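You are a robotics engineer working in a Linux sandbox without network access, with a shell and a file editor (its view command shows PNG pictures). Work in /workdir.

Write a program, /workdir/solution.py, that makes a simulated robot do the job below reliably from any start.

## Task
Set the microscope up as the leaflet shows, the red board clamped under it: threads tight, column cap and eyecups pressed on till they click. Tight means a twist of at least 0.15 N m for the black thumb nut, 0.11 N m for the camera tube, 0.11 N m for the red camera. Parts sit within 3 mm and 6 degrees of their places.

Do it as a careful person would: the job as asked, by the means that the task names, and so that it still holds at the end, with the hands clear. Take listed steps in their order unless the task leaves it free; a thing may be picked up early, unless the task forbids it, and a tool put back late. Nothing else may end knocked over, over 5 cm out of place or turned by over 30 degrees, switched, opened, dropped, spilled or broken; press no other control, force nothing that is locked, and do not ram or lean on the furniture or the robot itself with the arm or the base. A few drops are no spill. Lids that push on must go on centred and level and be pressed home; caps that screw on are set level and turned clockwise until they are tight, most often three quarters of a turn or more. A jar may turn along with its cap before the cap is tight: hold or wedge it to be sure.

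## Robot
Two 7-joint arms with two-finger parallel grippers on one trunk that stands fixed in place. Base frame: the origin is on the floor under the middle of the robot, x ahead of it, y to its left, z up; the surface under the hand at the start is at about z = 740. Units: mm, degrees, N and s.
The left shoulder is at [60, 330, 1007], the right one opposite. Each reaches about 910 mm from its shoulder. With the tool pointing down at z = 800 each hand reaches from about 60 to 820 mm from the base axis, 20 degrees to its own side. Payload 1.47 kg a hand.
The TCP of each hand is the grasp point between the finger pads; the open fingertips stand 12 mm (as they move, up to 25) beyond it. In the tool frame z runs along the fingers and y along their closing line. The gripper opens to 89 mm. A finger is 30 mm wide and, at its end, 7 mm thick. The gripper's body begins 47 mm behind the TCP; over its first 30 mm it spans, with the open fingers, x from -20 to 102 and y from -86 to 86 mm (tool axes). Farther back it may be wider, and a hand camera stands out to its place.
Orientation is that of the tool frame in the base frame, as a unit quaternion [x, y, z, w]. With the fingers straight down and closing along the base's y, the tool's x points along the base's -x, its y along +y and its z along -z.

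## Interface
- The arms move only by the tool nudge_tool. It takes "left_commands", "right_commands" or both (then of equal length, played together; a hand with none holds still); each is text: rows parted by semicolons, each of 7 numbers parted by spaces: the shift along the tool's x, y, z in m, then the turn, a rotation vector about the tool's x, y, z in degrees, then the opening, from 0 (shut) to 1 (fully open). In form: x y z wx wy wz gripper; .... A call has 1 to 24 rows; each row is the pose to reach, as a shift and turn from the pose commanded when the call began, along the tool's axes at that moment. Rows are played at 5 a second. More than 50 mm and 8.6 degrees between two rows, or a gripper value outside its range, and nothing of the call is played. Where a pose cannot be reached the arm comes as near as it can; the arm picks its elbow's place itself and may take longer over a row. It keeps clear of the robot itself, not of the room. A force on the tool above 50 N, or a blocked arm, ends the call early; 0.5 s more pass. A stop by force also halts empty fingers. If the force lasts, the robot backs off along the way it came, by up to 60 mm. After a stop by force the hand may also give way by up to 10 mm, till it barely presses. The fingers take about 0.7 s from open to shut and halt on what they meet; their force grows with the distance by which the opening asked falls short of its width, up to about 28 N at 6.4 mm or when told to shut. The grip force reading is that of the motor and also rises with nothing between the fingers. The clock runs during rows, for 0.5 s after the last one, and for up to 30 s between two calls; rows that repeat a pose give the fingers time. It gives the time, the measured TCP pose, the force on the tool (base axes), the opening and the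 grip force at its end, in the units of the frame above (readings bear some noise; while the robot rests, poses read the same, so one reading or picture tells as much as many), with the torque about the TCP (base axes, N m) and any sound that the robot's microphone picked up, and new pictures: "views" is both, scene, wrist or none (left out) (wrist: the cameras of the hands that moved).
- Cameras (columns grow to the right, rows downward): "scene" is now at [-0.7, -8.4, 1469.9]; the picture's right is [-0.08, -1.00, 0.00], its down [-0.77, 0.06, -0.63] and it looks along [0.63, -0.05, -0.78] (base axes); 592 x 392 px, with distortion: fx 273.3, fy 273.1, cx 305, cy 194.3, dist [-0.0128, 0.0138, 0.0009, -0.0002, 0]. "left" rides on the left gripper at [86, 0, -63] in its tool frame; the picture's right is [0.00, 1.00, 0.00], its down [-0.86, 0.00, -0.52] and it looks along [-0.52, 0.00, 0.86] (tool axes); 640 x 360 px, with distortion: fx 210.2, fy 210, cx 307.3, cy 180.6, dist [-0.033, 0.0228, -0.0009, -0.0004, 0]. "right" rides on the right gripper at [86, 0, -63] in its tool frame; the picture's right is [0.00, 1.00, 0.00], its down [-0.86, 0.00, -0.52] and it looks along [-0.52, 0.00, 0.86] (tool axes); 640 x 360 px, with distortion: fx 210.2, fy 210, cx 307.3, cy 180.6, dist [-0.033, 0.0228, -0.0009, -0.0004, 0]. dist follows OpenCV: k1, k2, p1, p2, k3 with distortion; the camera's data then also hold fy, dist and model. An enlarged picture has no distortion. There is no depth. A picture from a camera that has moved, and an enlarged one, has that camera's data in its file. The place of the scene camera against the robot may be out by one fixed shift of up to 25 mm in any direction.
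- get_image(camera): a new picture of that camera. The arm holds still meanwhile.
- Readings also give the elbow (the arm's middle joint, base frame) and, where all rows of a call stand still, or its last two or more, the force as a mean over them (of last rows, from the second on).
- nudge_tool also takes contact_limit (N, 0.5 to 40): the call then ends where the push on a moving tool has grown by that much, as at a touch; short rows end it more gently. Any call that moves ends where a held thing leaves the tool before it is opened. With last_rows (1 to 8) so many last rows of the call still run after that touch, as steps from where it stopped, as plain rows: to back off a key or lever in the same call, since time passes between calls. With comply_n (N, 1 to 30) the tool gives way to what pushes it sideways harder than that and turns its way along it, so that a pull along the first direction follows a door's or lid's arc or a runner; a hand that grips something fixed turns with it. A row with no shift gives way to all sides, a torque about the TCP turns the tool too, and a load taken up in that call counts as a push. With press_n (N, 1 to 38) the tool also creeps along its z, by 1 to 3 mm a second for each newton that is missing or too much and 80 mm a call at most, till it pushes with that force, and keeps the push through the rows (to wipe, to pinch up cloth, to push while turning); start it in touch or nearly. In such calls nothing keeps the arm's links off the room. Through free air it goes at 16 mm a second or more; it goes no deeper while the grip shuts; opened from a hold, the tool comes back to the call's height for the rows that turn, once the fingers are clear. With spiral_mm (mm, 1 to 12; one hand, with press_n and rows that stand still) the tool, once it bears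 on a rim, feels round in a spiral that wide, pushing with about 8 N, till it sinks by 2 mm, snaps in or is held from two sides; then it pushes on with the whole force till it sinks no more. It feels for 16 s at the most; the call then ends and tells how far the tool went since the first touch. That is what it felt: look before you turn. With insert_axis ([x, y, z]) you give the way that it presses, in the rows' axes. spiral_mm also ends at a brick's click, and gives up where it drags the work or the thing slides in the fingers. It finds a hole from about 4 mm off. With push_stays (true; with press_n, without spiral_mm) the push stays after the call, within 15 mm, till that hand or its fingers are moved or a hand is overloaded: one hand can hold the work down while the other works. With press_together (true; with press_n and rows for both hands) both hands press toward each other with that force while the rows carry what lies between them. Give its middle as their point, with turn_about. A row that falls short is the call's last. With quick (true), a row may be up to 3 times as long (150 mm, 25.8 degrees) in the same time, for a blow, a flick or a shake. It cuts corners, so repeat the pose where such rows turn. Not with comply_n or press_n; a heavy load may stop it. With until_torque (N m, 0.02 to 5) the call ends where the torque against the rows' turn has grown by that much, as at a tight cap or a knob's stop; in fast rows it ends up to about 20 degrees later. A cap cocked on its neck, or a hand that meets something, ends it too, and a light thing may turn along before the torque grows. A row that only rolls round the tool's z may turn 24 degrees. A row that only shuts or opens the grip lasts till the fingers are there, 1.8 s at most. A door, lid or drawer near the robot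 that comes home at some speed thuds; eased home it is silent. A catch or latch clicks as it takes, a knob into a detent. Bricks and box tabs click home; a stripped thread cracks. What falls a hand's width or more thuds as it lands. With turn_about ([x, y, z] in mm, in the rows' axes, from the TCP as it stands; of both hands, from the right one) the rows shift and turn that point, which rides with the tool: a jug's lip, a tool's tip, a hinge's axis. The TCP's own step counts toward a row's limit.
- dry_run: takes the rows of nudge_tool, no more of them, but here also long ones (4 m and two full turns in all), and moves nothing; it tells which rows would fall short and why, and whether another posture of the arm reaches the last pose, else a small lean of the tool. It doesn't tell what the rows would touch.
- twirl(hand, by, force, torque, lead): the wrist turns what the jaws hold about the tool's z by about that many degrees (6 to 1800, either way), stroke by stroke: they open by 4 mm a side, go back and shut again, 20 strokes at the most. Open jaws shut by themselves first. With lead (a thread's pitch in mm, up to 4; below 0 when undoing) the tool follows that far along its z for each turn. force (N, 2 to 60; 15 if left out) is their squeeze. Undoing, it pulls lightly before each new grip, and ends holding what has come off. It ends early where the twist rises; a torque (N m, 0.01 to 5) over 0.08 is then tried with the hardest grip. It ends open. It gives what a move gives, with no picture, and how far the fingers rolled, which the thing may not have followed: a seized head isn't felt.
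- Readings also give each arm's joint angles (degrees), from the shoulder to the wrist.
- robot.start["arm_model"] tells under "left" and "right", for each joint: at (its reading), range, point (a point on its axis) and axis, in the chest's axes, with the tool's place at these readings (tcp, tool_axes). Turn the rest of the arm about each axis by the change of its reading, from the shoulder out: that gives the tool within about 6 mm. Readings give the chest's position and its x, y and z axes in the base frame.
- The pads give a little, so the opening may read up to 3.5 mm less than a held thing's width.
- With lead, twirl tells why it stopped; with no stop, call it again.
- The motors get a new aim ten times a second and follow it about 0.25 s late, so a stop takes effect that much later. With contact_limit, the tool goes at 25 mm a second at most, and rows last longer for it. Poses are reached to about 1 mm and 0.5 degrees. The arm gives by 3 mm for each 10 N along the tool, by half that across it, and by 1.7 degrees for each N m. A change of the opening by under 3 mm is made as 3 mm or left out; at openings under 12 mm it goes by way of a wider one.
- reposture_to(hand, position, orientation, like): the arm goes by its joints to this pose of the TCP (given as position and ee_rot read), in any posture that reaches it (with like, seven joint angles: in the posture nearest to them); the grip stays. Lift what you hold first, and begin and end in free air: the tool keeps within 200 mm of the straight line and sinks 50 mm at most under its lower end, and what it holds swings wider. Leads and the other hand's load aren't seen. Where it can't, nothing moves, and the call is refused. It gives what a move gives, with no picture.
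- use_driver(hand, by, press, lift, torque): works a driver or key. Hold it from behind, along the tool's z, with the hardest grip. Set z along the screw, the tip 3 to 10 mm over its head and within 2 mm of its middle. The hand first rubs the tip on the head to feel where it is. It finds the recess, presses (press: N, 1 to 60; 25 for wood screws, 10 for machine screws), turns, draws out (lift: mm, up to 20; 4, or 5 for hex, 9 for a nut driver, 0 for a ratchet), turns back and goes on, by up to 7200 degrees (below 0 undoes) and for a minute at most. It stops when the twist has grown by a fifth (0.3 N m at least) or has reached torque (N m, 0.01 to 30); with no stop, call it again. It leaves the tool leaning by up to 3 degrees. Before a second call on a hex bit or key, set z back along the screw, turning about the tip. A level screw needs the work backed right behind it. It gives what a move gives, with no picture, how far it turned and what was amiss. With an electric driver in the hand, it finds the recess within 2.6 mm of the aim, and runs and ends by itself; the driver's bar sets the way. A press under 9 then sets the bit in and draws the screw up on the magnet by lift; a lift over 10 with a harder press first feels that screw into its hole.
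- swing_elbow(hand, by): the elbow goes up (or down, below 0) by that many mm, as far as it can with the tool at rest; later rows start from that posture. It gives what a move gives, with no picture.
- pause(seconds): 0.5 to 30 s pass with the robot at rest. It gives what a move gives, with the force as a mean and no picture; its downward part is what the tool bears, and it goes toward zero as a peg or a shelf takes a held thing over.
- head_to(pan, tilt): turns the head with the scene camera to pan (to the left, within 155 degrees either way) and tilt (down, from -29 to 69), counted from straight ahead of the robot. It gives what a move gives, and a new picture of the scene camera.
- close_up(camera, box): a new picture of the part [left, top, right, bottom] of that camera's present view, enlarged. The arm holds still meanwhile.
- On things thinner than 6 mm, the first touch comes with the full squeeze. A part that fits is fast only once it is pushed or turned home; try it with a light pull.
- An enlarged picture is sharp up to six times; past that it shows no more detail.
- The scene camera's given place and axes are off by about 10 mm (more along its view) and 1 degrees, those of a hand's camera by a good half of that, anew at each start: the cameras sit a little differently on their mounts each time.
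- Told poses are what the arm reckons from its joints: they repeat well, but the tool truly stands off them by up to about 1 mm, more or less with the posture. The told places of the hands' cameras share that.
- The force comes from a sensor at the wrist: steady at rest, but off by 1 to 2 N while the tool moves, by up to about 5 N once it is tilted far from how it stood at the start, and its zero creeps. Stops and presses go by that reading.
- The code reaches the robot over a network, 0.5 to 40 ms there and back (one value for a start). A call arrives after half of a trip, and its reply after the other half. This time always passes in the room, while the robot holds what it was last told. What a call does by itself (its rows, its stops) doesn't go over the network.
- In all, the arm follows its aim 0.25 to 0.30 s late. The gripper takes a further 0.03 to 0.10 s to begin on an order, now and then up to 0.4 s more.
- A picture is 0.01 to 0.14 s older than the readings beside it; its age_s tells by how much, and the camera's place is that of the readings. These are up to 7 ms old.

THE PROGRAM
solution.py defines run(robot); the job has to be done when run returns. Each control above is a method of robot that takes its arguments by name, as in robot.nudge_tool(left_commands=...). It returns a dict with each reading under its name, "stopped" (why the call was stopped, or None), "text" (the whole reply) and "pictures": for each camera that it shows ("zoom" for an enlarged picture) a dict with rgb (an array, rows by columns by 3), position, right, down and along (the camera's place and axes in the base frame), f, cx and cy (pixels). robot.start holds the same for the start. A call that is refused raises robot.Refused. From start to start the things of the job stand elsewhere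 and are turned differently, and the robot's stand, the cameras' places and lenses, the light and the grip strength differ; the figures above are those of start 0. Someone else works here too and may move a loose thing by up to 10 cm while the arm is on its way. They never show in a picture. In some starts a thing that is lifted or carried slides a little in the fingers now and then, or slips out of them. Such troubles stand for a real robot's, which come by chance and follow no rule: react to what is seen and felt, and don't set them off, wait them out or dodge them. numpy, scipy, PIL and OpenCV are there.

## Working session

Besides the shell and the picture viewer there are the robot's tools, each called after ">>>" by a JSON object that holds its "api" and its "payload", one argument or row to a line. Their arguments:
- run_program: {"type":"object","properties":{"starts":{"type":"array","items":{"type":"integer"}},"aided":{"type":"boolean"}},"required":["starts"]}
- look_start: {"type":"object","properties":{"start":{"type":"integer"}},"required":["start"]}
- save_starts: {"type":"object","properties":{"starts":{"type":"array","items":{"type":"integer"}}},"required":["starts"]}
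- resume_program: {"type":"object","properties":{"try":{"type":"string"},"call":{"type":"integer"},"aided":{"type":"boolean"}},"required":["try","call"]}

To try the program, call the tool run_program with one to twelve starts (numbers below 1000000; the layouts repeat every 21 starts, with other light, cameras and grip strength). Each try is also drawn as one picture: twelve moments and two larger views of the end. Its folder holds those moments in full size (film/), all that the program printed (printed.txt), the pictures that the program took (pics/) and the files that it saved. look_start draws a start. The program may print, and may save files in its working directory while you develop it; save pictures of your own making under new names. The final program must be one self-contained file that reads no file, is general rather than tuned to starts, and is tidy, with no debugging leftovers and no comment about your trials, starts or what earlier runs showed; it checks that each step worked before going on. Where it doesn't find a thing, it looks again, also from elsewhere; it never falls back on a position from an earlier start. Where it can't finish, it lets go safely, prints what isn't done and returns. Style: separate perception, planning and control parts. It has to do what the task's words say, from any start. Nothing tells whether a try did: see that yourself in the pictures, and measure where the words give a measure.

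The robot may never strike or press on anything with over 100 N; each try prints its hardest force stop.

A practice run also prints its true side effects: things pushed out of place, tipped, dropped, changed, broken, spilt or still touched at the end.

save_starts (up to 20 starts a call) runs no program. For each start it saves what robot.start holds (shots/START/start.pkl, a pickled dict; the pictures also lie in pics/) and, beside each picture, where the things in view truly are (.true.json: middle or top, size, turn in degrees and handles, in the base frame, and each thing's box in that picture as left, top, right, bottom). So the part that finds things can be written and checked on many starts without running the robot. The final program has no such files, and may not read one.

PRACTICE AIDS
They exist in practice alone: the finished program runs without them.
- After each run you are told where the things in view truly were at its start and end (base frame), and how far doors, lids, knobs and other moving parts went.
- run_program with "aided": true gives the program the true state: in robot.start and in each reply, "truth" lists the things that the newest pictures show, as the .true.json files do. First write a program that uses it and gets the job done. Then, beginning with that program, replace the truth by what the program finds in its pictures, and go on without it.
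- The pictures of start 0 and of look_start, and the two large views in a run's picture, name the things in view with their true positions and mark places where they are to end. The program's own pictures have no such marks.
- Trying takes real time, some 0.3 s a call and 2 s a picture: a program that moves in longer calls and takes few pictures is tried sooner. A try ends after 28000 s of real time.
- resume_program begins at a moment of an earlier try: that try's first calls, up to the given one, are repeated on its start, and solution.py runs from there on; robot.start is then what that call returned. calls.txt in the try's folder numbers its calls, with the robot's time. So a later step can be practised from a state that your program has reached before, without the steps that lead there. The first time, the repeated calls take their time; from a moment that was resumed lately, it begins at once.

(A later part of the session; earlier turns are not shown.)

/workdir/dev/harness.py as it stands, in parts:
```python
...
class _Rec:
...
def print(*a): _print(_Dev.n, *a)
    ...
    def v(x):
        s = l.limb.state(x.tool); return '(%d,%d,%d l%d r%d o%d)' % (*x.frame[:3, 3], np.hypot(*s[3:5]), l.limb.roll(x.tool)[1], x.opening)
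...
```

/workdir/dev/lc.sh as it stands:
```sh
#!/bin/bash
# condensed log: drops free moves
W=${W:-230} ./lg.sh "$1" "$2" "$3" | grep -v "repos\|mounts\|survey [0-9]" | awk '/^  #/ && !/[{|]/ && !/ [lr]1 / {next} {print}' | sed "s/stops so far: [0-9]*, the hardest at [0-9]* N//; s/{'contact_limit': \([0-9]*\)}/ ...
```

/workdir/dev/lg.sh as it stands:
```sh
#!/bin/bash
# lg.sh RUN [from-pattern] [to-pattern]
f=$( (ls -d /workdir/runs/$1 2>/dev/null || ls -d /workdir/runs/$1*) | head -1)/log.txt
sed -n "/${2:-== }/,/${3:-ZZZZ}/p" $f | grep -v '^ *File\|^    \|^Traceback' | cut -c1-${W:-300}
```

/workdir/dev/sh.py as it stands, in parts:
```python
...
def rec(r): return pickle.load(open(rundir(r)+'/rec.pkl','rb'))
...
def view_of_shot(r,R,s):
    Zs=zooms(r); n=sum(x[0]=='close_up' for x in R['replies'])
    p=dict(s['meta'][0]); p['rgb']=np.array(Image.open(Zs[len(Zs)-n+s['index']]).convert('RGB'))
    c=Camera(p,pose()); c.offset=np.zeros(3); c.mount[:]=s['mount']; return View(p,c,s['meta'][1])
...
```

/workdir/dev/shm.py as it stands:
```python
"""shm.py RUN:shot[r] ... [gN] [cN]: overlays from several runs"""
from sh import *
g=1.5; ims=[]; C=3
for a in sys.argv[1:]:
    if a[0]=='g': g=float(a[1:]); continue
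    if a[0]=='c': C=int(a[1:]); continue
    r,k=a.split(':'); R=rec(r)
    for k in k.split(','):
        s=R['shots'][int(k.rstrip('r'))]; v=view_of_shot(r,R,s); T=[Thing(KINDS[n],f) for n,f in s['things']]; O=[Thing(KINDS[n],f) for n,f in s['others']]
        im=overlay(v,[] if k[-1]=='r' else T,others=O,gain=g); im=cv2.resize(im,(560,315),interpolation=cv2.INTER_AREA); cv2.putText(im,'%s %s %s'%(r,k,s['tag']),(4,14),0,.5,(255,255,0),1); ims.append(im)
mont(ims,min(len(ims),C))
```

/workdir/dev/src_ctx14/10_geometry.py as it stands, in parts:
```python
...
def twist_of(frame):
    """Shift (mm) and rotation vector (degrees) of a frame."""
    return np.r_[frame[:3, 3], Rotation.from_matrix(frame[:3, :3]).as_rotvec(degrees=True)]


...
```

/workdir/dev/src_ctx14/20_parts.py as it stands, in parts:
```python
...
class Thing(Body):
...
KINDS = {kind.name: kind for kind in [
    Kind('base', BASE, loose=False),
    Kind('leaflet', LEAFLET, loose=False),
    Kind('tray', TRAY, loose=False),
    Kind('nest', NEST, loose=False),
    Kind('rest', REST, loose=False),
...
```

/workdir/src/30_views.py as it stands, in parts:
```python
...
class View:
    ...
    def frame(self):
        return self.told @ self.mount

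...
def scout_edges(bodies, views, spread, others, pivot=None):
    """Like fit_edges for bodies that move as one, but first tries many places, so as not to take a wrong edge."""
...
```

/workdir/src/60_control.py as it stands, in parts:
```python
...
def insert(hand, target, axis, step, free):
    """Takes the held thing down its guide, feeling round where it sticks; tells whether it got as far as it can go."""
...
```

```bash
cd /workdir/dev; export OMP_NUM_THREADS=1 OPENBLAS_NUM_THREADS=1; W=220 ./lc.sh 029_start47 "== left nut" "== sleeve" | cut -c1-330 | grep -v "^ stand\|^ placed" | head -75
```

```text
== left nut  call 116  real 527s
 plan 4.1s nut right w24 g34/6.7 (845,-24,740 l35 r180 o38)>(465,75,740 l34 r75 o38)
 refit nut True (842.4 -24.1 746.5) tilt 0.0 d (-3.0 0.7 -0.0) a0.0 q(0.70 0.54 0.63 0.61 0.69) s50
 refit nut True (842.7 -23.9 746.5) tilt 0.0 d (0.2 0.2 -0.0) a0.0 q(0.79 0.93) s51
  #122 t229 r13 p(836.6 -26.1 771.1) F(0.4 2.0 0.4) T(-0.25 0.08 -0.16) w38.1 g0 c6 
  #123 t230 r1 p(837.6 -26.5 771.0) F(0.3 1.8 0.2) T(-0.23 0.07 -0.15) w0.0 g21  
 !! TROUBLE the fingers did not get hold of it
  #124 t231 r1 p(837.6 -26.4 771.0) F(0.2 1.9 0.5) T(-0.24 0.07 -0.15) w9.9 g0  
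  #125 t234 r6 p(810.6 -36.8 812.1) F(0.5 1.8 0.3) T(-0.23 0.11 -0.13) w9.9 g0 c15 
 plan 1.1s nut right w24 g21/1.5 (781,-89,740 l22 r179 o38)>(602,103,783 l22 r106 o31)
 refit nut True (780.5 -89.6 746.5) tilt 0.0 d (-1.1 0.3 -0.0) a0.0 q(0.95 0.68 0.95 0.61 0.95) s72
 refit nut True (780.6 -88.9 746.5) tilt 0.0 d (0.1 0.7 -0.0) a0.0 q(0.70 0.73) s73
  #163 t320 r12 p(780.4 -89.2 771.9) F(-0.1 1.4 0.1) T(-0.18 -0.02 -0.08) w37.6 g0 c6 
  #164 t322 r1 p(780.4 -89.1 772.3) F(0.0 1.7 0.7) T(-0.20 -0.01 -0.08) w24.0 g28  
  #165 t324 r8 p(780.0 -89.1 811.7) F(0.2 1.3 0.0) T(-0.16 0.02 -0.07) w24.0 g28 c18 
 held True (0.2 0.0 0.6 -0.0 0.3 -0.0) q(0.43 0.52 0.26 0.41 0.36 0.32 0.17 0.19) s74
  #170 t333 r4 p(603.6 102.2 832.8) F(-1.0 -0.6 1.3) T(0.01 -0.17 -0.07) w23.7 g28 c8 
  #171 t335 r14 p(603.6 103.2 822.7) F(-1.6 -1.4 1.7) T(0.07 -0.21 -0.08) w23.2 g28 c5 row9 TOUCH
 lower left 5.9
 insert True (0.7 0.3 5.9)
 screw 0.163 idle (-0.06 -0.07) calls 171-271 strokes 24 angle 21 went (1.0 1.0 -6.9) twists 0 0 0 -1 -3 -3 -1 2 1 -2 -2 -3 1 -2 -0 2 4 1 -2 0 1 -2 1 -3 -2 5 -8 16 17 F (0 2 -0) (1 3 -1) (1 0 -1) (1 1 -0) (0 -1 -1)
  #273 t526 r1 p(604.4 104.1 815.6) F(-1.0 -1.2 1.2) T(0.11 -0.17 -0.08) w31.7 g0  
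== right nut  call 276  real 875s
 plan 4.8s nut right w24 g34/2.0 (447,-359,745 l9 r-4 o31)>(465,75,740 l34 r219 o38)
 refit nut True (441.7 -358.5 750.2) tilt 45.4 d (-1.0 0.5 0.1) a1.0 q(0.71 0.66 0.55 0.71 0.40 0.72) s78
 refit nut True (440.9 -358.5 750.3) tilt 46.8 d (-0.8 0.0 0.1) a1.4 q(0.74 0.67 0.81) s79
  #281 t544 r1 p(420.7 -358.8 805.6) F(0.3 1.0 0.3) T(-0.13 0.03 -0.03) w30.7 g0  
  #282 t547 r12 p(427.0 -358.5 771.8) F(0.1 0.7 0.4) T(-0.10 0.01 -0.02) w30.7 g0 c6 
  #283 t548 r1 p(426.9 -358.4 771.8) F(-0.2 0.9 0.3) T(-0.12 0.00 -0.02) w23.7 g28  
  #284 t550 r8 p(426.7 -358.4 810.7) F(-0.4 0.6 0.2) T(-0.08 -0.05 -0.02) w23.7 g28 c18 
 held True (-0.7 -0.0 0.6 0.0 0.7 0.0) q(0.71) s80
  #288 t559 r6 p(458.7 73.6 785.8) F(-0.6 2.0 0.3) T(-0.26 -0.01 -0.18) w23.7 g28 c8 
  #289 t563 r16 p(458.9 74.0 772.6) F(0.1 2.0 1.0) T(-0.24 0.08 -0.15) w23.7 g28 c5 row15 TOUCH
 lower left 0.3
  #290 t564 r1 p(458.8 73.2 772.7) F(0.2 2.1 0.7) T(-0.25 0.07 -0.17) w38.4 g0  
 plan 2.0s nut left w24 g0/0.3 (465,75,740 l0 r227 o38)>(601,15,783 l1 r134 o31)
 refit nut True (463.9 77.2 746.5) tilt 0.0 d (-1.1 2.2 -0.0) a0.0 q(0.75 0.71) s81
 refit nut True (464.4 78.1 746.5) tilt 0.0 d (0.4 1.0 -0.0) a0.0 q(0.59 0.67) s82
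  #298 t581 l1 p(465.2 78.2 805.4) F(0.1 -0.5 -0.4) T(0.07 0.00 -0.01) w37.6 g0  
  #299 t584 l12 p(464.3 77.9 770.5) F(0.0 -0.2 0.3) T(0.03 0.01 -0.01) w37.6 g0 c6 
  #300 t585 l1 p(464.1 77.8 770.7) F(0.0 -0.6 0.5) T(0.07 -0.01 0.00) w23.7 g28  
  #301 t587 l8 p(464.3 78.4 810.8) F(0.0 -0.3 0.2) T(0.04 0.00 -0.02) w23.7 g27 c18 
 held True (-2.4 -0.1 2.7 0.0 1.7 -0.0) q(0.46 0.60) s83
  #305 t594 l4 p(605.7 15.0 832.1) F(-0.1 -0.7 0.0) T(0.10 -0.03 -0.01) w23.7 g28 c8 
  #306 t596 l14 p(605.6 14.8 824.2) F(-0.3 -0.2 0.7) T(0.05 0.00 -0.01) w23.7 g28 c5 row9 TOUCH
 lower left 7.5
 insert True (0.3 -0.2 7.5)
 !! TROUBLE it is no longer on its thread
 screw None idle (-0.01 -0.01) calls 306-311 strokes 1 angle 0 went (0.1 -0.1 -1.3) twists 0 0 0 F (-1 -1 3) (-1 -1 3)
  #312 t608 l1 p(604.5 14.6 823.0) F(0.0 -0.3 0.0) T(0.03 0.00 -0.01) w9.9 g0  
  #313 t610 l6 p(607.2 13.7 873.0) F(0.0 -0.4 -0.2) T(0.05 0.00 -0.01) w9.9 g0 c15 
 plan 12.3s nut right w24 g49/2.6 (693,22,760 l49 r106 o38)>(465,75,740 l49 r84 o38)
 refit nut True (692.5 22.0 766.5) tilt 0.0 d (-0.9 -0.8 -0.0) a0.0 q(0.68 0.51 0.47 0.33 0.66) s111
 refit nut True (692.5 22.8 766.5) tilt 0.0 d (-0.0 0.8 0.0) a0.0 q(0.54 0.59) s112
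  #351 t672 r12 p(692.5 11.1 788.7) F(-1.7 -0.8 2.9) T(-0.24 -0.16 -0.18) w38.1 g0 c6 
  #352 t672 r1 p(692.4 11.2 788.6) F(-1.4 -1.0 2.8) T(-0.23 -0.13 -0.16) w24.0 g28  
  #353 t675 r8 p(691.8 11.1 828.6) F(-1.5 -0.8 2.6) T(-0.22 -0.13 -0.16) w24.0 g27 c18 
 held True (0.3 -0.0 0.6 0.0 0.2 0.0) q(0.91) s113
  #358 t681 r6 p(470.8 65.1 781.9) F(-2.1 -2.6 3.2) T(-0.07 -0.39 -0.34) w24.0 g28 c8 
  #359 t685 r16 p(471.5 64.7 768.7) F(-2.2 -2.8 3.8) T(-0.08 -0.40 -0.34) w24.0 g28 c5 row15 TOUCH
 lower left -0.1
  #360 t686 r1 p(471.4 64.7 768.7) F(-1.9 -2.7 3.3) T(-0.06 -0.37 -0.33) w38.1 g0  
 plan 3.1s nut left w24 g0/0.3 (465,75,740 l0 r32 o38)>(602,14,783 l1 r134 o31)
 refit nut True (465.1 75.9 746.5) tilt 0.0 d (0.1 0.9 0.0) a0.0 q(0.80 0.76) s114
 refit nut True (465.5 75.2 746.5) tilt 0.0 d (0.4 -0.6 0.0) a0.0 q(0.61 0.75) s115
  #368 t701 l1 p(465.6 74.6 805.1) F(0.0 -0.5 0.3) T(0.06 0.00 -0.01) w38.4 g0  
  #369 t704 l12 p(465.4 75.6 770.6) F(0.1 -0.2 0.3) T(0.03 0.02 -0.01) w38.4 g0 c6 
  #370 t705 l1 p(465.4 75.6 770.6) F(-0.1 -0.2 0.4) T(0.02 0.00 -0.01) w24.0 g28  
  #371 t707 l8 p(465.9 75.8 810.2) F(0.0 -0.3 -0.1) T(0.05 0.00 0.00) w24.0 g28 c18 
 held True (-0.4 -0.0 -0.0 0.0 0.1 -0.0) q(0.66) s116
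  #375 t714 l4 p(603.6 17.6 830.7) F(0.0 -0.3 0.2) T(0.04 0.00 -0.01) w24.0 g28 c8 
  #376 t716 l14 p(603.6 16.8 824.6) F(-0.4 0.0 0.2) T(0.05 0.01 -0.01) w24.0 g28 c5 row8 TOUCH
 lower left 10.1
  #377 t717 l1 p(604.0 16.8 824.9) F(-0.2 0.0 0.2) T(0.03 0.01 -0.01) w24.0 g28  
  #378 t725 l3 p(600.8 17.7 821.6) F(1.3 -0.6 0.5) T(0.04 0.03 0.00) w24.0 g28 {'press_n': 10, 'spiral_mm': 4} the left tool went since the first touch: [-3.3, 0.8, -3.2] | row3 it sank and
```

```bash
cd /workdir/dev; W=200 ./lc.sh 029_start55 "== left nut" "== right nut" | cut -c1-200 | head -16;  W=200 ./lc.sh 029_start52 "== arm" "== cap" | cut -c1-200 | head -24
```

```text
== left nut  call 117  real 546s
 plan 1.6s nut right w24 g27/1.7 (811,-44,740 l28 r175 o38)>(602,105,783 l27 r137 o31)
 refit nut True (811.3 -41.6 746.5) tilt 0.0 d (-0.2 2.7 -0.0) a0.0 q(0.82 0.66 0.90 0.60 0.80) s50
 refit nut True (811.4 -41.6 746.5) tilt 0.0 d (0.1 0.1 0.0) a0.0 q(0.11 0.13 0.10 0.12 0.10 0.32 0.43 0.31 0.00) s51
  #123 t223 r12 p(808.8 -42.9 770.7) F(-0.4 0.3 0.0) T(-0.04 -0.06 -0.03) w38.4 g0 c6 
  #124 t224 r1 p(808.7 -43.2 770.9) F(-0.2 -0.1 -0.2) T(0.03 -0.03 0.01) w0.0 g21  
 !! TROUBLE the fingers did not get hold of it
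  #125 t225 r1 p(808.7 -43.1 771.0) F(-0.2 -0.1 -0.1) T(0.02 -0.03 0.01) w10.0 g0  
  #126 t228 r6 p(786.8 -52.5 814.9) F(-0.1 0.0 0.1) T(-0.01 0.00 0.01) w10.0 g0 c15 
 stand True base (601.4 60.2 739.8 0.0 -0.0 0.0) q(0.49) s61
 plan 6.4s nut None
 plan 1.1s nut right w24 g34/2.0 (432,-325,745 l9 r8 o38)>(601,104,782 l34 r135 o31)
 refit nut True (427.7 -324.0 750.2) tilt 45.3 d (0.0 0.4 0.0) a1.0 q(0.68 0.66 0.51 0.64 0.38 0.68) s72
 refit nut True (427.1 -323.9 750.3) tilt 45.7 d (-0.6 0.2 0.1) a0.4 q(0.70 0.67 0.78) s73
  #163 t312 r1 p(406.6 -322.5 805.8) F(-0.2 -0.1 -0.2) T(0.01 -0.03 0.01) w38.0 g0  
  #164 t315 r12 p(413.9 -323.1 770.9) F(-0.3 -0.2 -0.1) T(0.03 -0.05 0.01) w38.0 g0 c6 
== arm  call 415  real 1172s
 plan 3.9s lamp right w6 g34/6.7 (823,-153,740 l35 r121 o20)>(459,-77,740 l34 r261 o20)
 plan 3.8s lamp right w6 g34/6.7 (823,-153,740 l35 r121 o20)>(459,-77,740 l34 r261 o20)
 refit lamp True (817.3 -142.8 786.2) tilt 0.0 d (0.4 0.3 0.0) a0.4 q(0.82 0.75) s72
 refit lamp True (817.1 -142.9 786.2) tilt 0.0 d (-0.2 -0.1 0.0) a0.3 q(0.81 0.85) s73
  #421 t772 r13 p(818.1 -164.3 807.1) F(-0.2 0.4 0.9) T(-0.12 0.04 -0.06) w20.7 g0 c6 
  #422 t772 r1 p(818.2 -164.6 808.4) F(-0.2 0.2 3.1) T(-0.13 0.01 -0.06) w6.7 g28  
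  #423 t775 r9 p(817.6 -166.5 848.2) F(-0.1 0.5 -0.2) T(-0.11 0.04 -0.06) w6.7 g28 c18 
 held False (-0.0 0.0 -0.0 0.0 -0.0 -0.0) q(0.17 0.18 0.22 0.19 0.25 0.23 0.10 0.20) s74
  #427 t784 r6 p(449.4 -71.4 821.0) F(0.7 -0.7 -0.2) T(0.13 0.17 0.00) w6.7 g28 c8 
  #428 t787 r16 p(449.3 -71.9 808.2) F(0.6 -1.0 1.2) T(0.14 0.20 0.00) w6.7 g27 c5 row14 TOUCH
 lower left -0.2
  #429 t788 r1 p(449.3 -72.0 808.1) F(0.7 -0.7 0.5) T(0.11 0.13 0.00) w20.7 g0  
 plan 2.7s tube right w29 g104/3.5 (797,-255,754 l15 r155 o43)>(690,-305,754 l15 r276 o43)
 plan 3.1s tube right w29 g104/3.5 (797,-255,754 l15 r155 o43)>(690,-305,754 l15 r276 o43)
 refit tube True (815.8 -244.8 754.4) tilt 90.0 d (0.5 0.4 -0.0) a0.8 q(0.71 0.44 0.45 0.71 0.59) s75
 refit tube True (815.6 -244.6 754.4) tilt 90.0 d (-0.2 0.2 0.0) a0.3 q(0.62 0.64) s76
  #438 t813 r1 p(804.3 -250.9 801.9) F(-0.2 0.0 0.4) T(0.00 0.00 -0.03) w43.1 g0  
  #439 t817 r12 p(811.9 -246.6 767.6) F(0.0 -0.2 0.3) T(0.03 0.03 -0.03) w43.1 g0 c6 
  #440 t818 r1 p(811.4 -246.2 768.6) F(0.4 -0.4 2.4) T(-0.02 0.04 -0.02) w29.7 g28  
  #441 t820 r9 p(811.7 -246.2 808.6) F(-0.2 -0.1 -0.6) T(0.02 -0.02 -0.02) w29.7 g28 c18 
 held True (0.2 -0.2 -1.0 0.1 0.3 -0.1) q(0.54) s77
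  #444 t827 r6 p(690.0 -322.5 780.4) F(0.4 -0.3 -0.7) T(0.04 0.06 -0.04) w29.7 g28 c8 
  #445 t830 r16 p(690.1 -322.0 768.3) F(0.6 -0.4 -0.1) T(0.04 0.06 -0.04) w29.7 g28 c5 row14 TOUCH
```

```bash
cd /workdir/dev; export OMP_NUM_THREADS=1 OPENBLAS_NUM_THREADS=1; W=150 ./lc.sh 029_start47 "== holder" "== sleeve" | cut -c1-150 | grep "^ stand\|^ placed\|^==\|insert\|^ check\|^ held\|^ screw" | head -60; python3 shm.py 029_start47:83,84,86,116,117,119 g1.8 c3
```

```text
== holder  call 36  real 367s
 held True (-0.4 -0.1 0.9 0.1 0.3 -0.1) q(0.71) s14
 stand True base (601.3 60.1 739.9 -0.0 0.0 0.0) q(0.67) s16
 insert True (0.3 -0.8 -0.8)
 stand True base (601.7 59.6 739.9 -0.0 0.0 0.0) q(0.75) s18
 placed holder (-0.8 1.0 -0.6 -0.1 0.4 -0.1) q(0.75) s19
 check felt (0.4 -0.7 -0.8 0.2 -0.2 0.0) seen (-0.4 0.3 -0.6 0.1 0.2 -0.1) at (601.3 59.9 776.8)
== board  call 55  real 415s
 held True (0.9 -0.0 1.2 0.0 -0.4 -0.0) q(0.90) s22
 stand True base (601.4 60.1 739.9 -0.0 0.0 0.1) q(0.60) s24
 placed holder (0.3 0.2 -0.1 -0.6 -0.2 0.5) q(0.70) s25
 insert True (0.4 0.1 -1.9)
 stand True base (601.5 60.1 739.9 -0.0 0.0 -0.1) q(0.65) s27
 placed holder (-0.1 -0.1 -0.2 0.5 0.1 -0.3) q(0.74) s28
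 placed board (0.2 -0.1 1.0 -0.1 -0.3 -0.0) q(0.86) s29
 check felt (-0.3 -0.1 2.4 -0.1 0.1 0.2) seen (-0.1 -0.2 1.0 -0.2 -0.2 0.2) at (601.2 60.2 776.7)
== left clamp  call 75  real 450s
 held True (1.3 -0.0 0.1 0.0 -1.1 0.0) q(0.94) s32
 stand True base (601.3 60.4 739.9 0.0 0.0 0.1) q(0.58) s34
 placed holder (-0.3 0.1 -0.1 0.4 0.9 -0.2) q(0.70) s35
 insert True (0.3 -0.1 -3.0)
 stand True base (601.5 60.6 739.9 0.0 0.0 0.1) q(0.64) s37
 placed holder (-0.1 -0.0 -0.1 -0.0 -0.0 -0.1) q(0.73) s38
 placed clamp (1.5 -0.0 0.3 0.0 -0.8 0.0) q(0.92) s39
 check felt (0.8 0.2 2.2 0.1 -0.3 -0.1) seen (-0.8 0.2 0.3 0.1 0.6 -0.1) at (600.6 105.0 779.9)
== right clamp  call 95  real 490s
 held True (1.3 -0.0 0.1 -0.0 -0.8 0.0) q(0.96) s42
 stand True base (601.4 60.5 740.0 0.0 0.0 0.1) q(0.57) s44
 placed holder (-0.2 -0.0 0.2 0.3 0.4 0.0) q(0.64) s45
 insert True (0.8 -0.1 -2.2)
 stand True base (601.4 60.6 739.9 -0.0 -0.0 -0.0) q(0.61) s47
 placed holder (0.2 -0.1 0.1 -0.4 -0.6 0.1) q(0.69) s48
 placed clamp (1.8 -0.0 0.4 0.2 -0.7 0.1) q(0.93) s49
 check felt (0.8 -0.1 1.8 0.1 0.2 -0.0) seen (-1.0 -0.1 0.4 -0.1 0.8 0.1) at (600.1 16.7 779.9)
== left nut  call 116  real 527s
 stand True base (602.5 59.6 739.9 0.0 -0.0 -0.1) q(0.49) s61
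 held True (0.2 0.0 0.6 -0.0 0.3 -0.0) q(0.43 0.52 0.26 0.41 0.36 0.32 0.17 0.19) s74
 stand True base (601.9 60.0 740.0 -0.0 0.0 0.1) q(0.51) s76
 placed holder (-0.0 -0.2 -0.0 0.4 0.6 0.0) q(0.50) s77
 insert True (0.7 0.3 5.9)
 screw 0.163 idle (-0.06 -0.07) calls 171-271 strokes 24 angle 21 went (1.0 1.0 -6.9) twists 0 0 0 -1 -3 -3 -1 2 1 -2 -2 -3 1 -2 -0 2 4 1 -2 0 1 -2 1 
== right nut  call 276  real 875s
 held True (-0.7 -0.0 0.6 0.0 0.7 0.0) q(0.71) s80
 held True (-2.4 -0.1 2.7 0.0 1.7 -0.0) q(0.46 0.60) s83
 stand True base (602.6 62.3 740.0 0.0 -0.0 1.3) q(0.34 0.34 0.33) s85
 placed holder (-0.1 -1.5 -0.5 -0.8 0.2 0.4) q(0.46) s86
 insert True (0.3 -0.2 7.5)
 screw None idle (-0.01 -0.01) calls 306-311 strokes 1 angle 0 went (0.1 -0.1 -1.3) twists 0 0 0 F (-1 -1 3) (-1 -1 3)
 stand True base (602.8 59.6 740.0 -0.0 0.0 -0.1) q(0.45) s98
 held True (0.3 -0.0 0.6 0.0 0.2 0.0) q(0.91) s113
 held True (-0.4 -0.0 -0.0 0.0 0.1 -0.0) q(0.66) s116
 stand True base (602.7 60.5 740.0 -0.0 0.0 0.1) q(0.47) s118
 placed holder (0.5 1.5 0.2 -0.4 -0.2 -0.3) q(0.49) s119
 insert True (-3.2 1.0 7.1)
 screw 0.196 idle (-0.01 -0.00) calls 378-504 strokes 24 angle 84 went (-1.2 2.1 -7.1) twists 2 -3 -1 2 -2 -1 -3 -0 1 0 2 2 -2 -2 -2 2 3 3 -0 -0 -5 8 
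== left nut  call 508  real 1354s
 screw 0.191 idle (-0.00 -0.01) calls 515-545 strokes 1 angle 72 went (0.1 0.2 -1.4) twists 0 0 0 20 13 14 26 14 14 21 21 18 20 19 17 19 16 15 14 19 1
== sleeve  call 549  real 1449s
```

View /tmp/m.png

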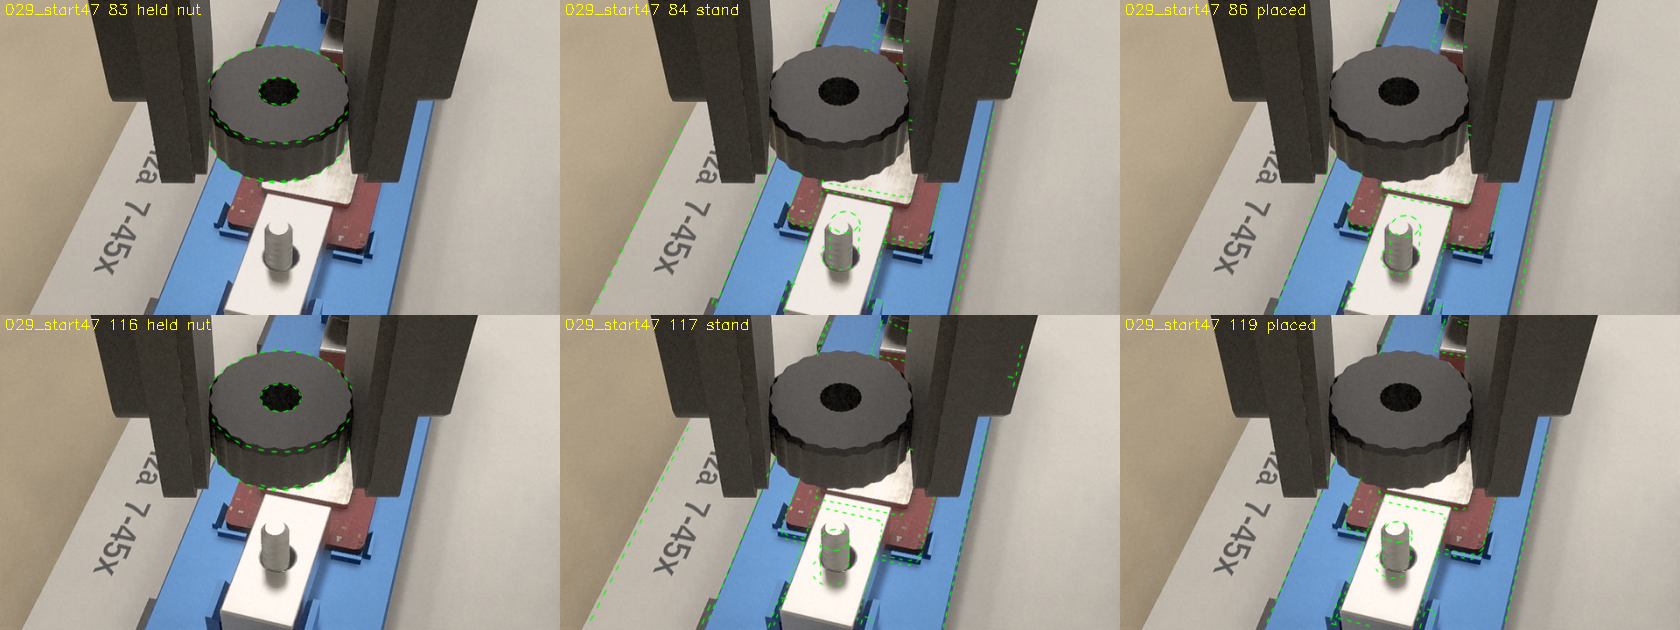

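```bash
cd /workdir/dev; export OMP_NUM_THREADS=1 OPENBLAS_NUM_THREADS=1; python3 shm.py 029_start47:85,118 g1.3 c2; cat > /tmp/t7.py <<'E'
import sys; sys.path.insert(0,'/workdir/dev')
from sh import *
r='029_start47'; R=rec(r)
for ids in ((84,85),(117,118)):
    V=[view_of_shot(r,R,R['shots'][i]) for i in ids]
    s=R['shots'][ids[1]]; T=[Thing(KINDS[n],f) for n,f in s['things']]; O=[Thing(KINDS[n],f) for n,f in s['others']]
    print([t.kind.name for t in T], twist_of(V[0].tool))
    for t in T:
        for sp in ((3,3,.05,.02,.02,1),(3,3,3,1,1,1)):
            u=Thing(t.kind,t.frame.copy()); q=scout_edges([u],V,np.array(sp),O+[x for x in T if x is not t]); print('  ',t.kind.name,'%.2f'%q,twist_of(u.frame))
E
python3 /tmp/t7.py
```

```text
['base', 'holder', 'board', 'clamp', 'clamp', 'nut'] [ 603.77   15.03  848.54  142.23 -109.63   -2.46]
   base 0.36 [602.81  63.92 739.95   0.    -0.     0.5 ]
   base 0.72 [601.04  62.86 735.64   0.12   0.43   0.14]
   holder 0.53 [601.38  61.72 759.86   0.52   1.41   0.32]
   holder 0.75 [601.55  63.18 755.4    0.1    0.73   0.17]
   board 0.61 [602.25  60.35 773.85   0.31   1.18   1.21]
   board 0.71 [602.12  62.08 771.68   0.16   1.23   1.08]
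   clamp 0.46 [603.27 102.66 776.08   0.56   2.     1.13]
   clamp 0.48 [602.75 105.26 774.04   0.61   1.98   1.13]
   clamp 0.63 [602.75  17.5  775.27   0.44   2.26   0.51]
   clamp 0.71 [602.42  18.7  773.62   0.14   2.26   0.19]
   nut 0.32 [602.5  103.62 784.04   0.91   1.28   1.15]
   nut 0.36 [602.   106.27 781.66   0.91   1.26   1.16]
['base', 'holder', 'board', 'clamp', 'clamp', 'nut'] [ 605.46   14.44  849.58  141.74 -108.82   -0.95]
   base 0.64 [602.28  60.51 740.07  -0.01   0.    -0.07]
   base 0.71 [602.4   60.3  740.66  -0.18  -0.    -0.02]
   holder 0.65 [602.4   61.17 759.43  -0.28   1.6   -0.05]
   holder 0.70 [602.75  60.8  760.29  -0.3    0.46   0.02]
   board 0.67 [602.62  62.36 773.43  -0.5    1.37   0.73]
   board 0.75 [602.94  60.76 775.28  -0.7    1.11   0.68]
   clamp 0.62 [603.26 106.19 775.03  -0.23   2.18   0.39]
   clamp 0.62 [603.56 104.74 776.19  -0.28   2.14   0.41]
   clamp 0.66 [602.54  18.71 775.46  -0.36   2.44  -0.07]
   clamp 0.68 [603.18  17.32 777.87  -0.47   2.25  -0.23]
   nut 0.43 [602.39 107.18 782.96   0.11   1.46   0.43]
   nut 0.40 [602.69 105.85 784.2    0.1    1.45   0.43]
```

View /tmp/m.png

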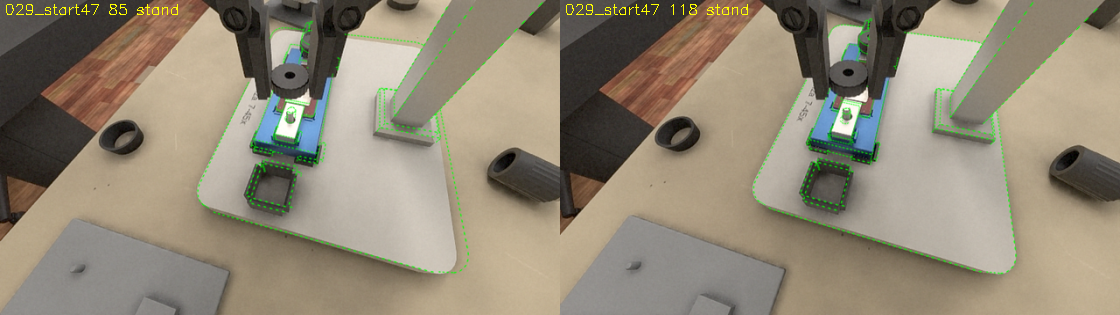

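```bash
cd /workdir/dev; export OMP_NUM_THREADS=1 OPENBLAS_NUM_THREADS=1; cat > /tmp/t7.py <<'E'
import sys; sys.path.insert(0,'/workdir/dev')
from sh import *
r='029_start47'; R=rec(r)
for i in (81,82,83,85,114,115,116,118):
    s=R['shots'][i]; v=view_of_shot(r,R,s); m=s['meta'][0]
    print(i,s['tag'],s['n'],twist_of(s['mount']),'f',m['f'],'age',m.get('age_s'),'tool',v.tool[:3,3])
for n in list(range(293,307))+list(range(363,377)):
    name,kw,q=R['replies'][n-1]
    if name=='close_up': print(n,name,kw['box'],q['pictures']['zoom']['position']); continue
    print(n,name,'t%.1f'%q['time'],q['left_position'],np.round(q['left_joint angles']),q['left_wrist_force'],q['stopped'])
E
python3 /tmp/t7.py
```

```text
81 lie nut 295 [ 1.6  -5.59 -5.54  0.35  0.75 -0.37] f 1249.2 age 0.042 tool [465.54  74.83 909.73]
82 lie nut 297 [ 1.6  -5.59 -5.54  0.35  0.75 -0.37] f 1250.9 age 0.028 tool [464.01  77.85 834.83]
83 held nut 303 [ 1.6  -5.59 -5.54  0.35  0.75 -0.37] f 854.3 age 0.02 tool [603.77  15.03 848.54]
85 stand 304 [ 1.6  -5.59 -5.54  0.35  0.75 -0.37] f 229.8 age 0.023 tool [603.5   15.24 848.19]
114 lie nut 365 [ 1.6  -5.59 -5.54  0.35  0.75 -0.37] f 1249.2 age 0.042 tool [464.7   74.78 909.12]
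115 lie nut 367 [ 1.6  -5.59 -5.54  0.35  0.75 -0.37] f 1250.9 age 0.052 tool [464.87  75.85 834.57]
116 held nut 373 [ 1.6  -5.59 -5.54  0.35  0.75 -0.37] f 837.3 age 0.033 tool [605.46  14.44 849.58]
118 stand 374 [ 1.6  -5.59 -5.54  0.35  0.75 -0.37] f 229.8 age 0.026 tool [605.38  14.53 849.46]
293 reposture_to t572.1 [300.2, 479.9, 1060.0] [-134.   66.  139.  131.  -38.  105. -105.] [0.0, -0.3, 0.3] None
294 nudge_tool t578.6 [465.7, 74.9, 909.8] [-120.   -6.  152.  120.    4.   54.   44.] [0.1, -0.1, 0.2] None
295 close_up [249, 119, 356, 179] [549.3  96.9 972. ]
296 nudge_tool t579.8 [464.1, 77.9, 835.0] [-119.  -14.  150.  126.   10.   43.   40.] [-0.1, -0.3, 0.2] None
297 close_up [250, 155, 357, 215] [547.5  99.8 897.5]
298 nudge_tool t580.7 [465.2, 78.2, 805.4] [-119.  -18.  151.  126.   14.   39.   37.] [0.1, -0.5, -0.4] None
299 nudge_tool t583.6 [464.3, 77.9, 770.5] [-120.  -23.  152.  127.   19.   34.   34.] [0.0, -0.2, 0.3] None
300 nudge_tool t584.6 [464.1, 77.8, 770.7] [-120.  -23.  152.  127.   19.   34.   34.] [0.0, -0.6, 0.5] None
301 nudge_tool t586.7 [464.3, 78.4, 810.8] [-116.  -18.  148.  126.   14.   40.   36.] [0.0, -0.3, 0.2] None
302 nudge_tool t590.7 [603.6, 15.1, 848.7] [-129.  -42.  151.   81.   22.   64.  -57.] [0.2, -0.3, 0.3] None
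303 close_up [223, 185, 379, 272] [627.7 -69.3 909.5]
304 close_up [24, 0, 600, 324] [627.5 -69.1 909.1]
305 nudge_tool t593.6 [605.7, 15.0, 832.1] [-130.  -45.  151.   79.   23.   64.  -56.] [-0.1, -0.7, 0.0] None
306 nudge_tool t595.9 [605.6, 14.8, 824.2] [-129.  -46.  150.   79.   23.   64.  -56.] [-0.3, -0.2, 0.7] stopped in row 9 (left hand): the force on the tool changed by as much as was asked; the commanded pose now lies on the row's line, as far along as the tool got
363 reposture_to t693.0 [299.8, 479.8, 1059.9] [-131.   69.  139.  131.  -40.  107. -102.] [0.2, -0.3, 0.2] None
364 nudge_tool t698.9 [464.6, 74.9, 909.4] [ -43.   35.   86.  118.  -40.   66. -119.] [-0.1, -0.4, 0.0] None
365 close_up [249, 119, 356, 179] [379.   74.1 971.7]
366 nudge_tool t700.3 [464.6, 76.4, 834.6] [ -37.   39.   75.  122.  -47.   56. -115.] [0.1, -0.4, 0.1] None
367 close_up [249, 155, 356, 215] [379.2  75.9 897.2]
368 nudge_tool t701.3 [465.6, 74.6, 805.1] [ -33.   41.   70.  122.  -50.   54. -113.] [0.0, -0.5, 0.3] None
369 nudge_tool t704.2 [465.4, 75.6, 770.6] [ -29.   44.   64.  122.  -54.   50. -111.] [0.1, -0.2, 0.3] None
370 nudge_tool t705.1 [465.4, 75.6, 770.6] [ -29.   44.   64.  122.  -54.   51. -111.] [-0.1, -0.2, 0.4] None
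371 nudge_tool t707.3 [465.9, 75.8, 810.2] [ -34.   41.   71.  122.  -50.   55. -114.] [0.0, -0.3, -0.1] None
372 nudge_tool t711.6 [605.4, 14.6, 849.9] [ -1.  47.  45.  81. -33.  66. -27.] [0.2, -0.2, 0.2] None
373 close_up [223, 184, 380, 273] [629.5 -68.4 912.5]
374 close_up [22, 0, 598, 324] [629.4 -68.3 912.4]
375 nudge_tool t714.1 [603.6, 17.6, 830.7] [ -1.  48.  44.  82. -34.  64. -26.] [0.0, -0.3, 0.2] None
376 nudge_tool t716.1 [603.6, 16.8, 824.6] [ -1.  49.  43.  82. -34.  63. -26.] [-0.4, 0.0, 0.2] stopped in row 8 (left hand): the force on the tool changed by as much as was asked; the commanded pose now lies on the row's line, as far along as the tool got
```

```bash
cd /workdir/dev; export OMP_NUM_THREADS=1 OPENBLAS_NUM_THREADS=1; cat > /tmp/t8.py <<'E'
import sys; sys.path.insert(0,'/workdir/dev')
from sh import *
rows=[]
for r in sys.argv[2:]:
    R=rec(r); S=R['shots']
    for i in range(1,len(S)-1):
        if S[i]['tag']=='stand' and S[i+1]['tag']=='stand' and S[i-1]['tag']!='stand' and (i+2==len(S) or S[i+2]['tag']!='stand'):
            s=S[i+1]; V=[view_of_shot(r,R,S[k]) for k in (i,i+1)]
            O=[Thing(KINDS[n],f) for n,f in s['others']]
            cam=R['replies'][s['n']-1][1].get('camera')
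            q=[x[2] for x in R['replies'][:s['n']] if not isinstance(x[2],str) and cam+'_joint angles' in x[2]][-1]
            out=[]
            for sp in ((2,2,.1,.02,.02,.7),(2,2,2,.02,.02,.7),(2,2,2,.3,.3,.7)):
                T=[Thing(KINDS[n],f.copy()) for n,f in s['things']]; f0=T[-1].frame.copy(); b0=T[0].frame.copy()
                u=scout_edges(T,V,np.array(sp),O,None)
                out.append((u,T[-1].frame[:3,3]-f0[:3,3],twist_of(T[0].frame)[3:5]))
            rows.append((r,i,cam,len(T),q[cam+'_joint angles'],out))
pickle.dump(rows,open(sys.argv[1],'wb'))
E
(python3 /tmp/t8.py /tmp/a.pkl 029_start{42,43,45,46,47} &  python3 /tmp/t8.py /tmp/b.pkl 029_start{48,49,51,52,55}; wait) 2>&1 | tail; echo done
```

```text
done
```

```bash
cd /workdir/dev; python3 - <<'E'
import pickle,numpy as np
np.set_printoptions(precision=2,suppress=True,linewidth=200)
rows=pickle.load(open('/tmp/a.pkl','rb'))+pickle.load(open('/tmp/b.pkl','rb'))
q=np.array([[o[0] for o in r[5]] for r in rows]); d=np.array([[o[1] for o in r[5]] for r in rows]); t=np.array([r[5][2][2] for r in rows])
print(len(rows),'mean q',q.mean(0),'dz sd',d[:,:,2].std(0),'dz mean',d[:,:,2].mean(0),'tilt sd',t.std(0),t.mean(0))
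print('|dz| pct',np.percentile(abs(d[:,1,2]),[50,75,90,97,100]))
J=np.array([r[4] for r in rows]); 
for c in ('left','right'):
    for sg in (-1,1):
        m=np.array([r[2]==c for r in rows])&(np.sign(J[:,1])==sg); print(c,sg,m.sum(),'dz mean %.2f sd %.2f'%(d[m,1,2].mean(),d[m,1,2].std()),'q',q[m].mean(0))
for k in np.argsort(-abs(d[:,1,2]))[:28]:
    r=rows[k]; print(r[0][-2:],r[1],r[2][0],r[3],np.round(r[4]).astype(int),q[k],d[k,1],d[k,2],t[k])
E
```

```text
204 mean q [0.52 0.54 0.56] dz sd [0.06 0.68 0.66] dz mean [-0.04 -0.5  -0.5 ] tilt sd [0.16 0.16] [-0.01  0.01]
|dz| pct [0.51 0.93 1.51 1.88 2.64]
left -1 26 dz mean -0.66 sd 0.76 q [0.5  0.52 0.54]
left 1 31 dz mean -0.82 sd 0.63 q [0.5  0.52 0.54]
right -1 59 dz mean -0.60 sd 0.65 q [0.53 0.55 0.57]
right 1 88 dz mean -0.27 sd 0.62 q [0.54 0.55 0.56]
47 84 l 6 [-129  -42  151   81   22   64  -57] [0.35 0.44 0.48] [ 0.2   0.41 -2.64] [ 0.3   0.72 -3.58] [-0.45  0.29]
51 243 r 17 [-129  -29  145   67   40   74  -61] [0.36 0.37 0.4 ] [ 0.39 -0.16 -2.39] [ 0.93 -0.11 -1.5 ] [-0.15  0.39]
43 182 r 14 [-104    4  148  107  -27   57   38] [0.4  0.48 0.52] [ 0.01 -0.58 -2.27] [-0.11 -0.6  -2.3 ] [-0.07  0.27]
43 226 r 17 [-116  -31  121   68   36   84  -50] [0.39 0.47 0.49] [-1.3  -0.49 -2.08] [-0.99 -0.09 -1.77] [-0.31  0.13]
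55 143 l 12 [-113   14  150  118  -31   53   66] [0.44 0.54 0.55] [ 0.35 -0.47 -2.06] [ 0.38 -0.46 -2.13] [ 0.06 -0.08]
52 149 l 13 [-27  43  89  81 -31  74 -87] [0.46 0.49 0.5 ] [ 0.71  0.38 -1.94] [ 0.79 -0.41 -1.62] [0.24 0.1 ]
43 126 r 11 [-109  -36  118   76   29   78   12] [0.49 0.57 0.56] [ 0.04 -0.06 -1.88] [ 0.1  -0.06 -1.91] [ 0.07 -0.06]
48 167 r 15 [ -56   30  110  104  -47   76 -119] [0.46 0.49 0.5 ] [ 1.17 -0.23 -1.84] [ 1.63 -0.23 -1.98] [0.01 0.14]
51 208 l 12 [-105   18  144  118  -34   57   68] [0.43 0.47 0.53] [ 0.21 -0.61 -1.82] [-0.03 -0.41 -1.05] [-0.28  0.25]
55 146 l 12 [-110   16  149  117  -34   56   68] [0.46 0.5  0.53] [ 0.6  -0.37 -1.73] [ 0.28 -0.24 -1.09] [-0.17 -0.15]
51 45 r 2 [  9  57  46  68 -40  70 -36] [0.45 0.67 0.67] [-0.27 -0.15 -1.72] [-0.27 -0.16 -1.69] [-0.02  0.03]
43 220 r 16 [-21  38  71  75 -31  77 -17] [0.39 0.43 0.44] [-0.27 -0.59 -1.71] [-0.07 -0.29 -1.27] [-0.14  0.12]
45 157 r 17 [-22  37  74  68 -37  90  -3] [0.42 0.47 0.47] [-0.14 -0.27 -1.66] [-0.07 -0.1  -1.39] [-0.16  0.05]
46 198 r 14 [-117   11  150  111  -19   62   40] [0.42 0.44 0.44] [ 0.54 -0.27 -1.65] [ 0.5  -0.59 -2.04] [ 0.11 -0.06]
51 205 l 12 [-108   16  146  118  -34   54   67] [0.46 0.51 0.53] [ 0.09 -0.31 -1.65] [-0.06 -0.34 -1.05] [-0.28  0.18]
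51 231 r 15 [-93  -3 138 102 -23  57  39] [0.42 0.45 0.48] [ 0.29 -0.15 -1.62] [ 0.49 -0.21 -1.16] [0.19 0.21]
46 178 l 12 [-71 -46  92  85  33  64  42] [0.43 0.45 0.47] [ 0.09 -0.05 -1.61] [ 0.1   0.07 -1.91] [0.19 0.  ]
51 65 r 4 [-132  -41  159   81   17   60 -157] [0.42 0.58 0.59] [ 1.34  0.47 -1.58] [ 1.32  0.44 -1.56] [ 0.12 -0.12]
49 119 l 10 [-133  -33  151   64   29   80  -70] [0.37 0.41 0.41] [-0.55 -0.35  1.58] [-0.6  -0.37  1.67] [0.09 0.04]
43 55 r 3 [-128  -38  156   90   13   49 -155] [0.47 0.63 0.65] [ 0.5  -0.01 -1.56] [ 0.51 -0.06 -1.59] [ 0.23 -0.05]
49 142 l 12 [-54 -37  78 105  24  57  38] [0.49 0.53 0.54] [ 0.37 -0.33 -1.53] [ 0.38 -0.27 -1.43] [-0.11  0.05]
46 100 r 7 [-48  46  58  93   9  52  92] [0.35 0.42 0.44] [ 0.6  -1.66  1.48] [ 0.53 -1.72  1.49] [ 0.18 -0.23]
49 58 r 3 [-130  -37  158   90   12   48 -154] [0.43 0.55 0.56] [ 0.69 -0.63 -1.44] [ 0.68 -0.57 -1.54] [-0.12 -0.16]
45 99 l 10 [ 11  29  45  82 -40  66  64] [0.56 0.62 0.65] [-0.13  0.03 -1.37] [-0.34  0.21 -1.05] [-0.14 -0.12]
45 116 l 12 [-104   -8  150   97  -22   57   71] [0.53 0.57 0.58] [ 0.15 -0.31 -1.3 ] [ 0.18 -0.3  -1.34] [ 0.04 -0.07]
51 181 r 10 [-129  -26  144   84   59   68  -90] [0.63 0.67 0.69] [ 0.6  -0.08 -1.28] [ 0.46 -0.05 -0.92] [ 0.12 -0.17]
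49 132 l 11 [  8  40  52  60 -39  86  52] [0.49 0.51 0.52] [-0.06 -0.03 -1.26] [-0.08 -0.13 -1.29] [0.11 0.04]
43 172 l 13 [-66 -46  86  92  35  63  38] [0.48 0.5  0.53] [-0.1   0.26 -1.25] [-0.14  0.12 -0.87] [-0.22  0.18]
```

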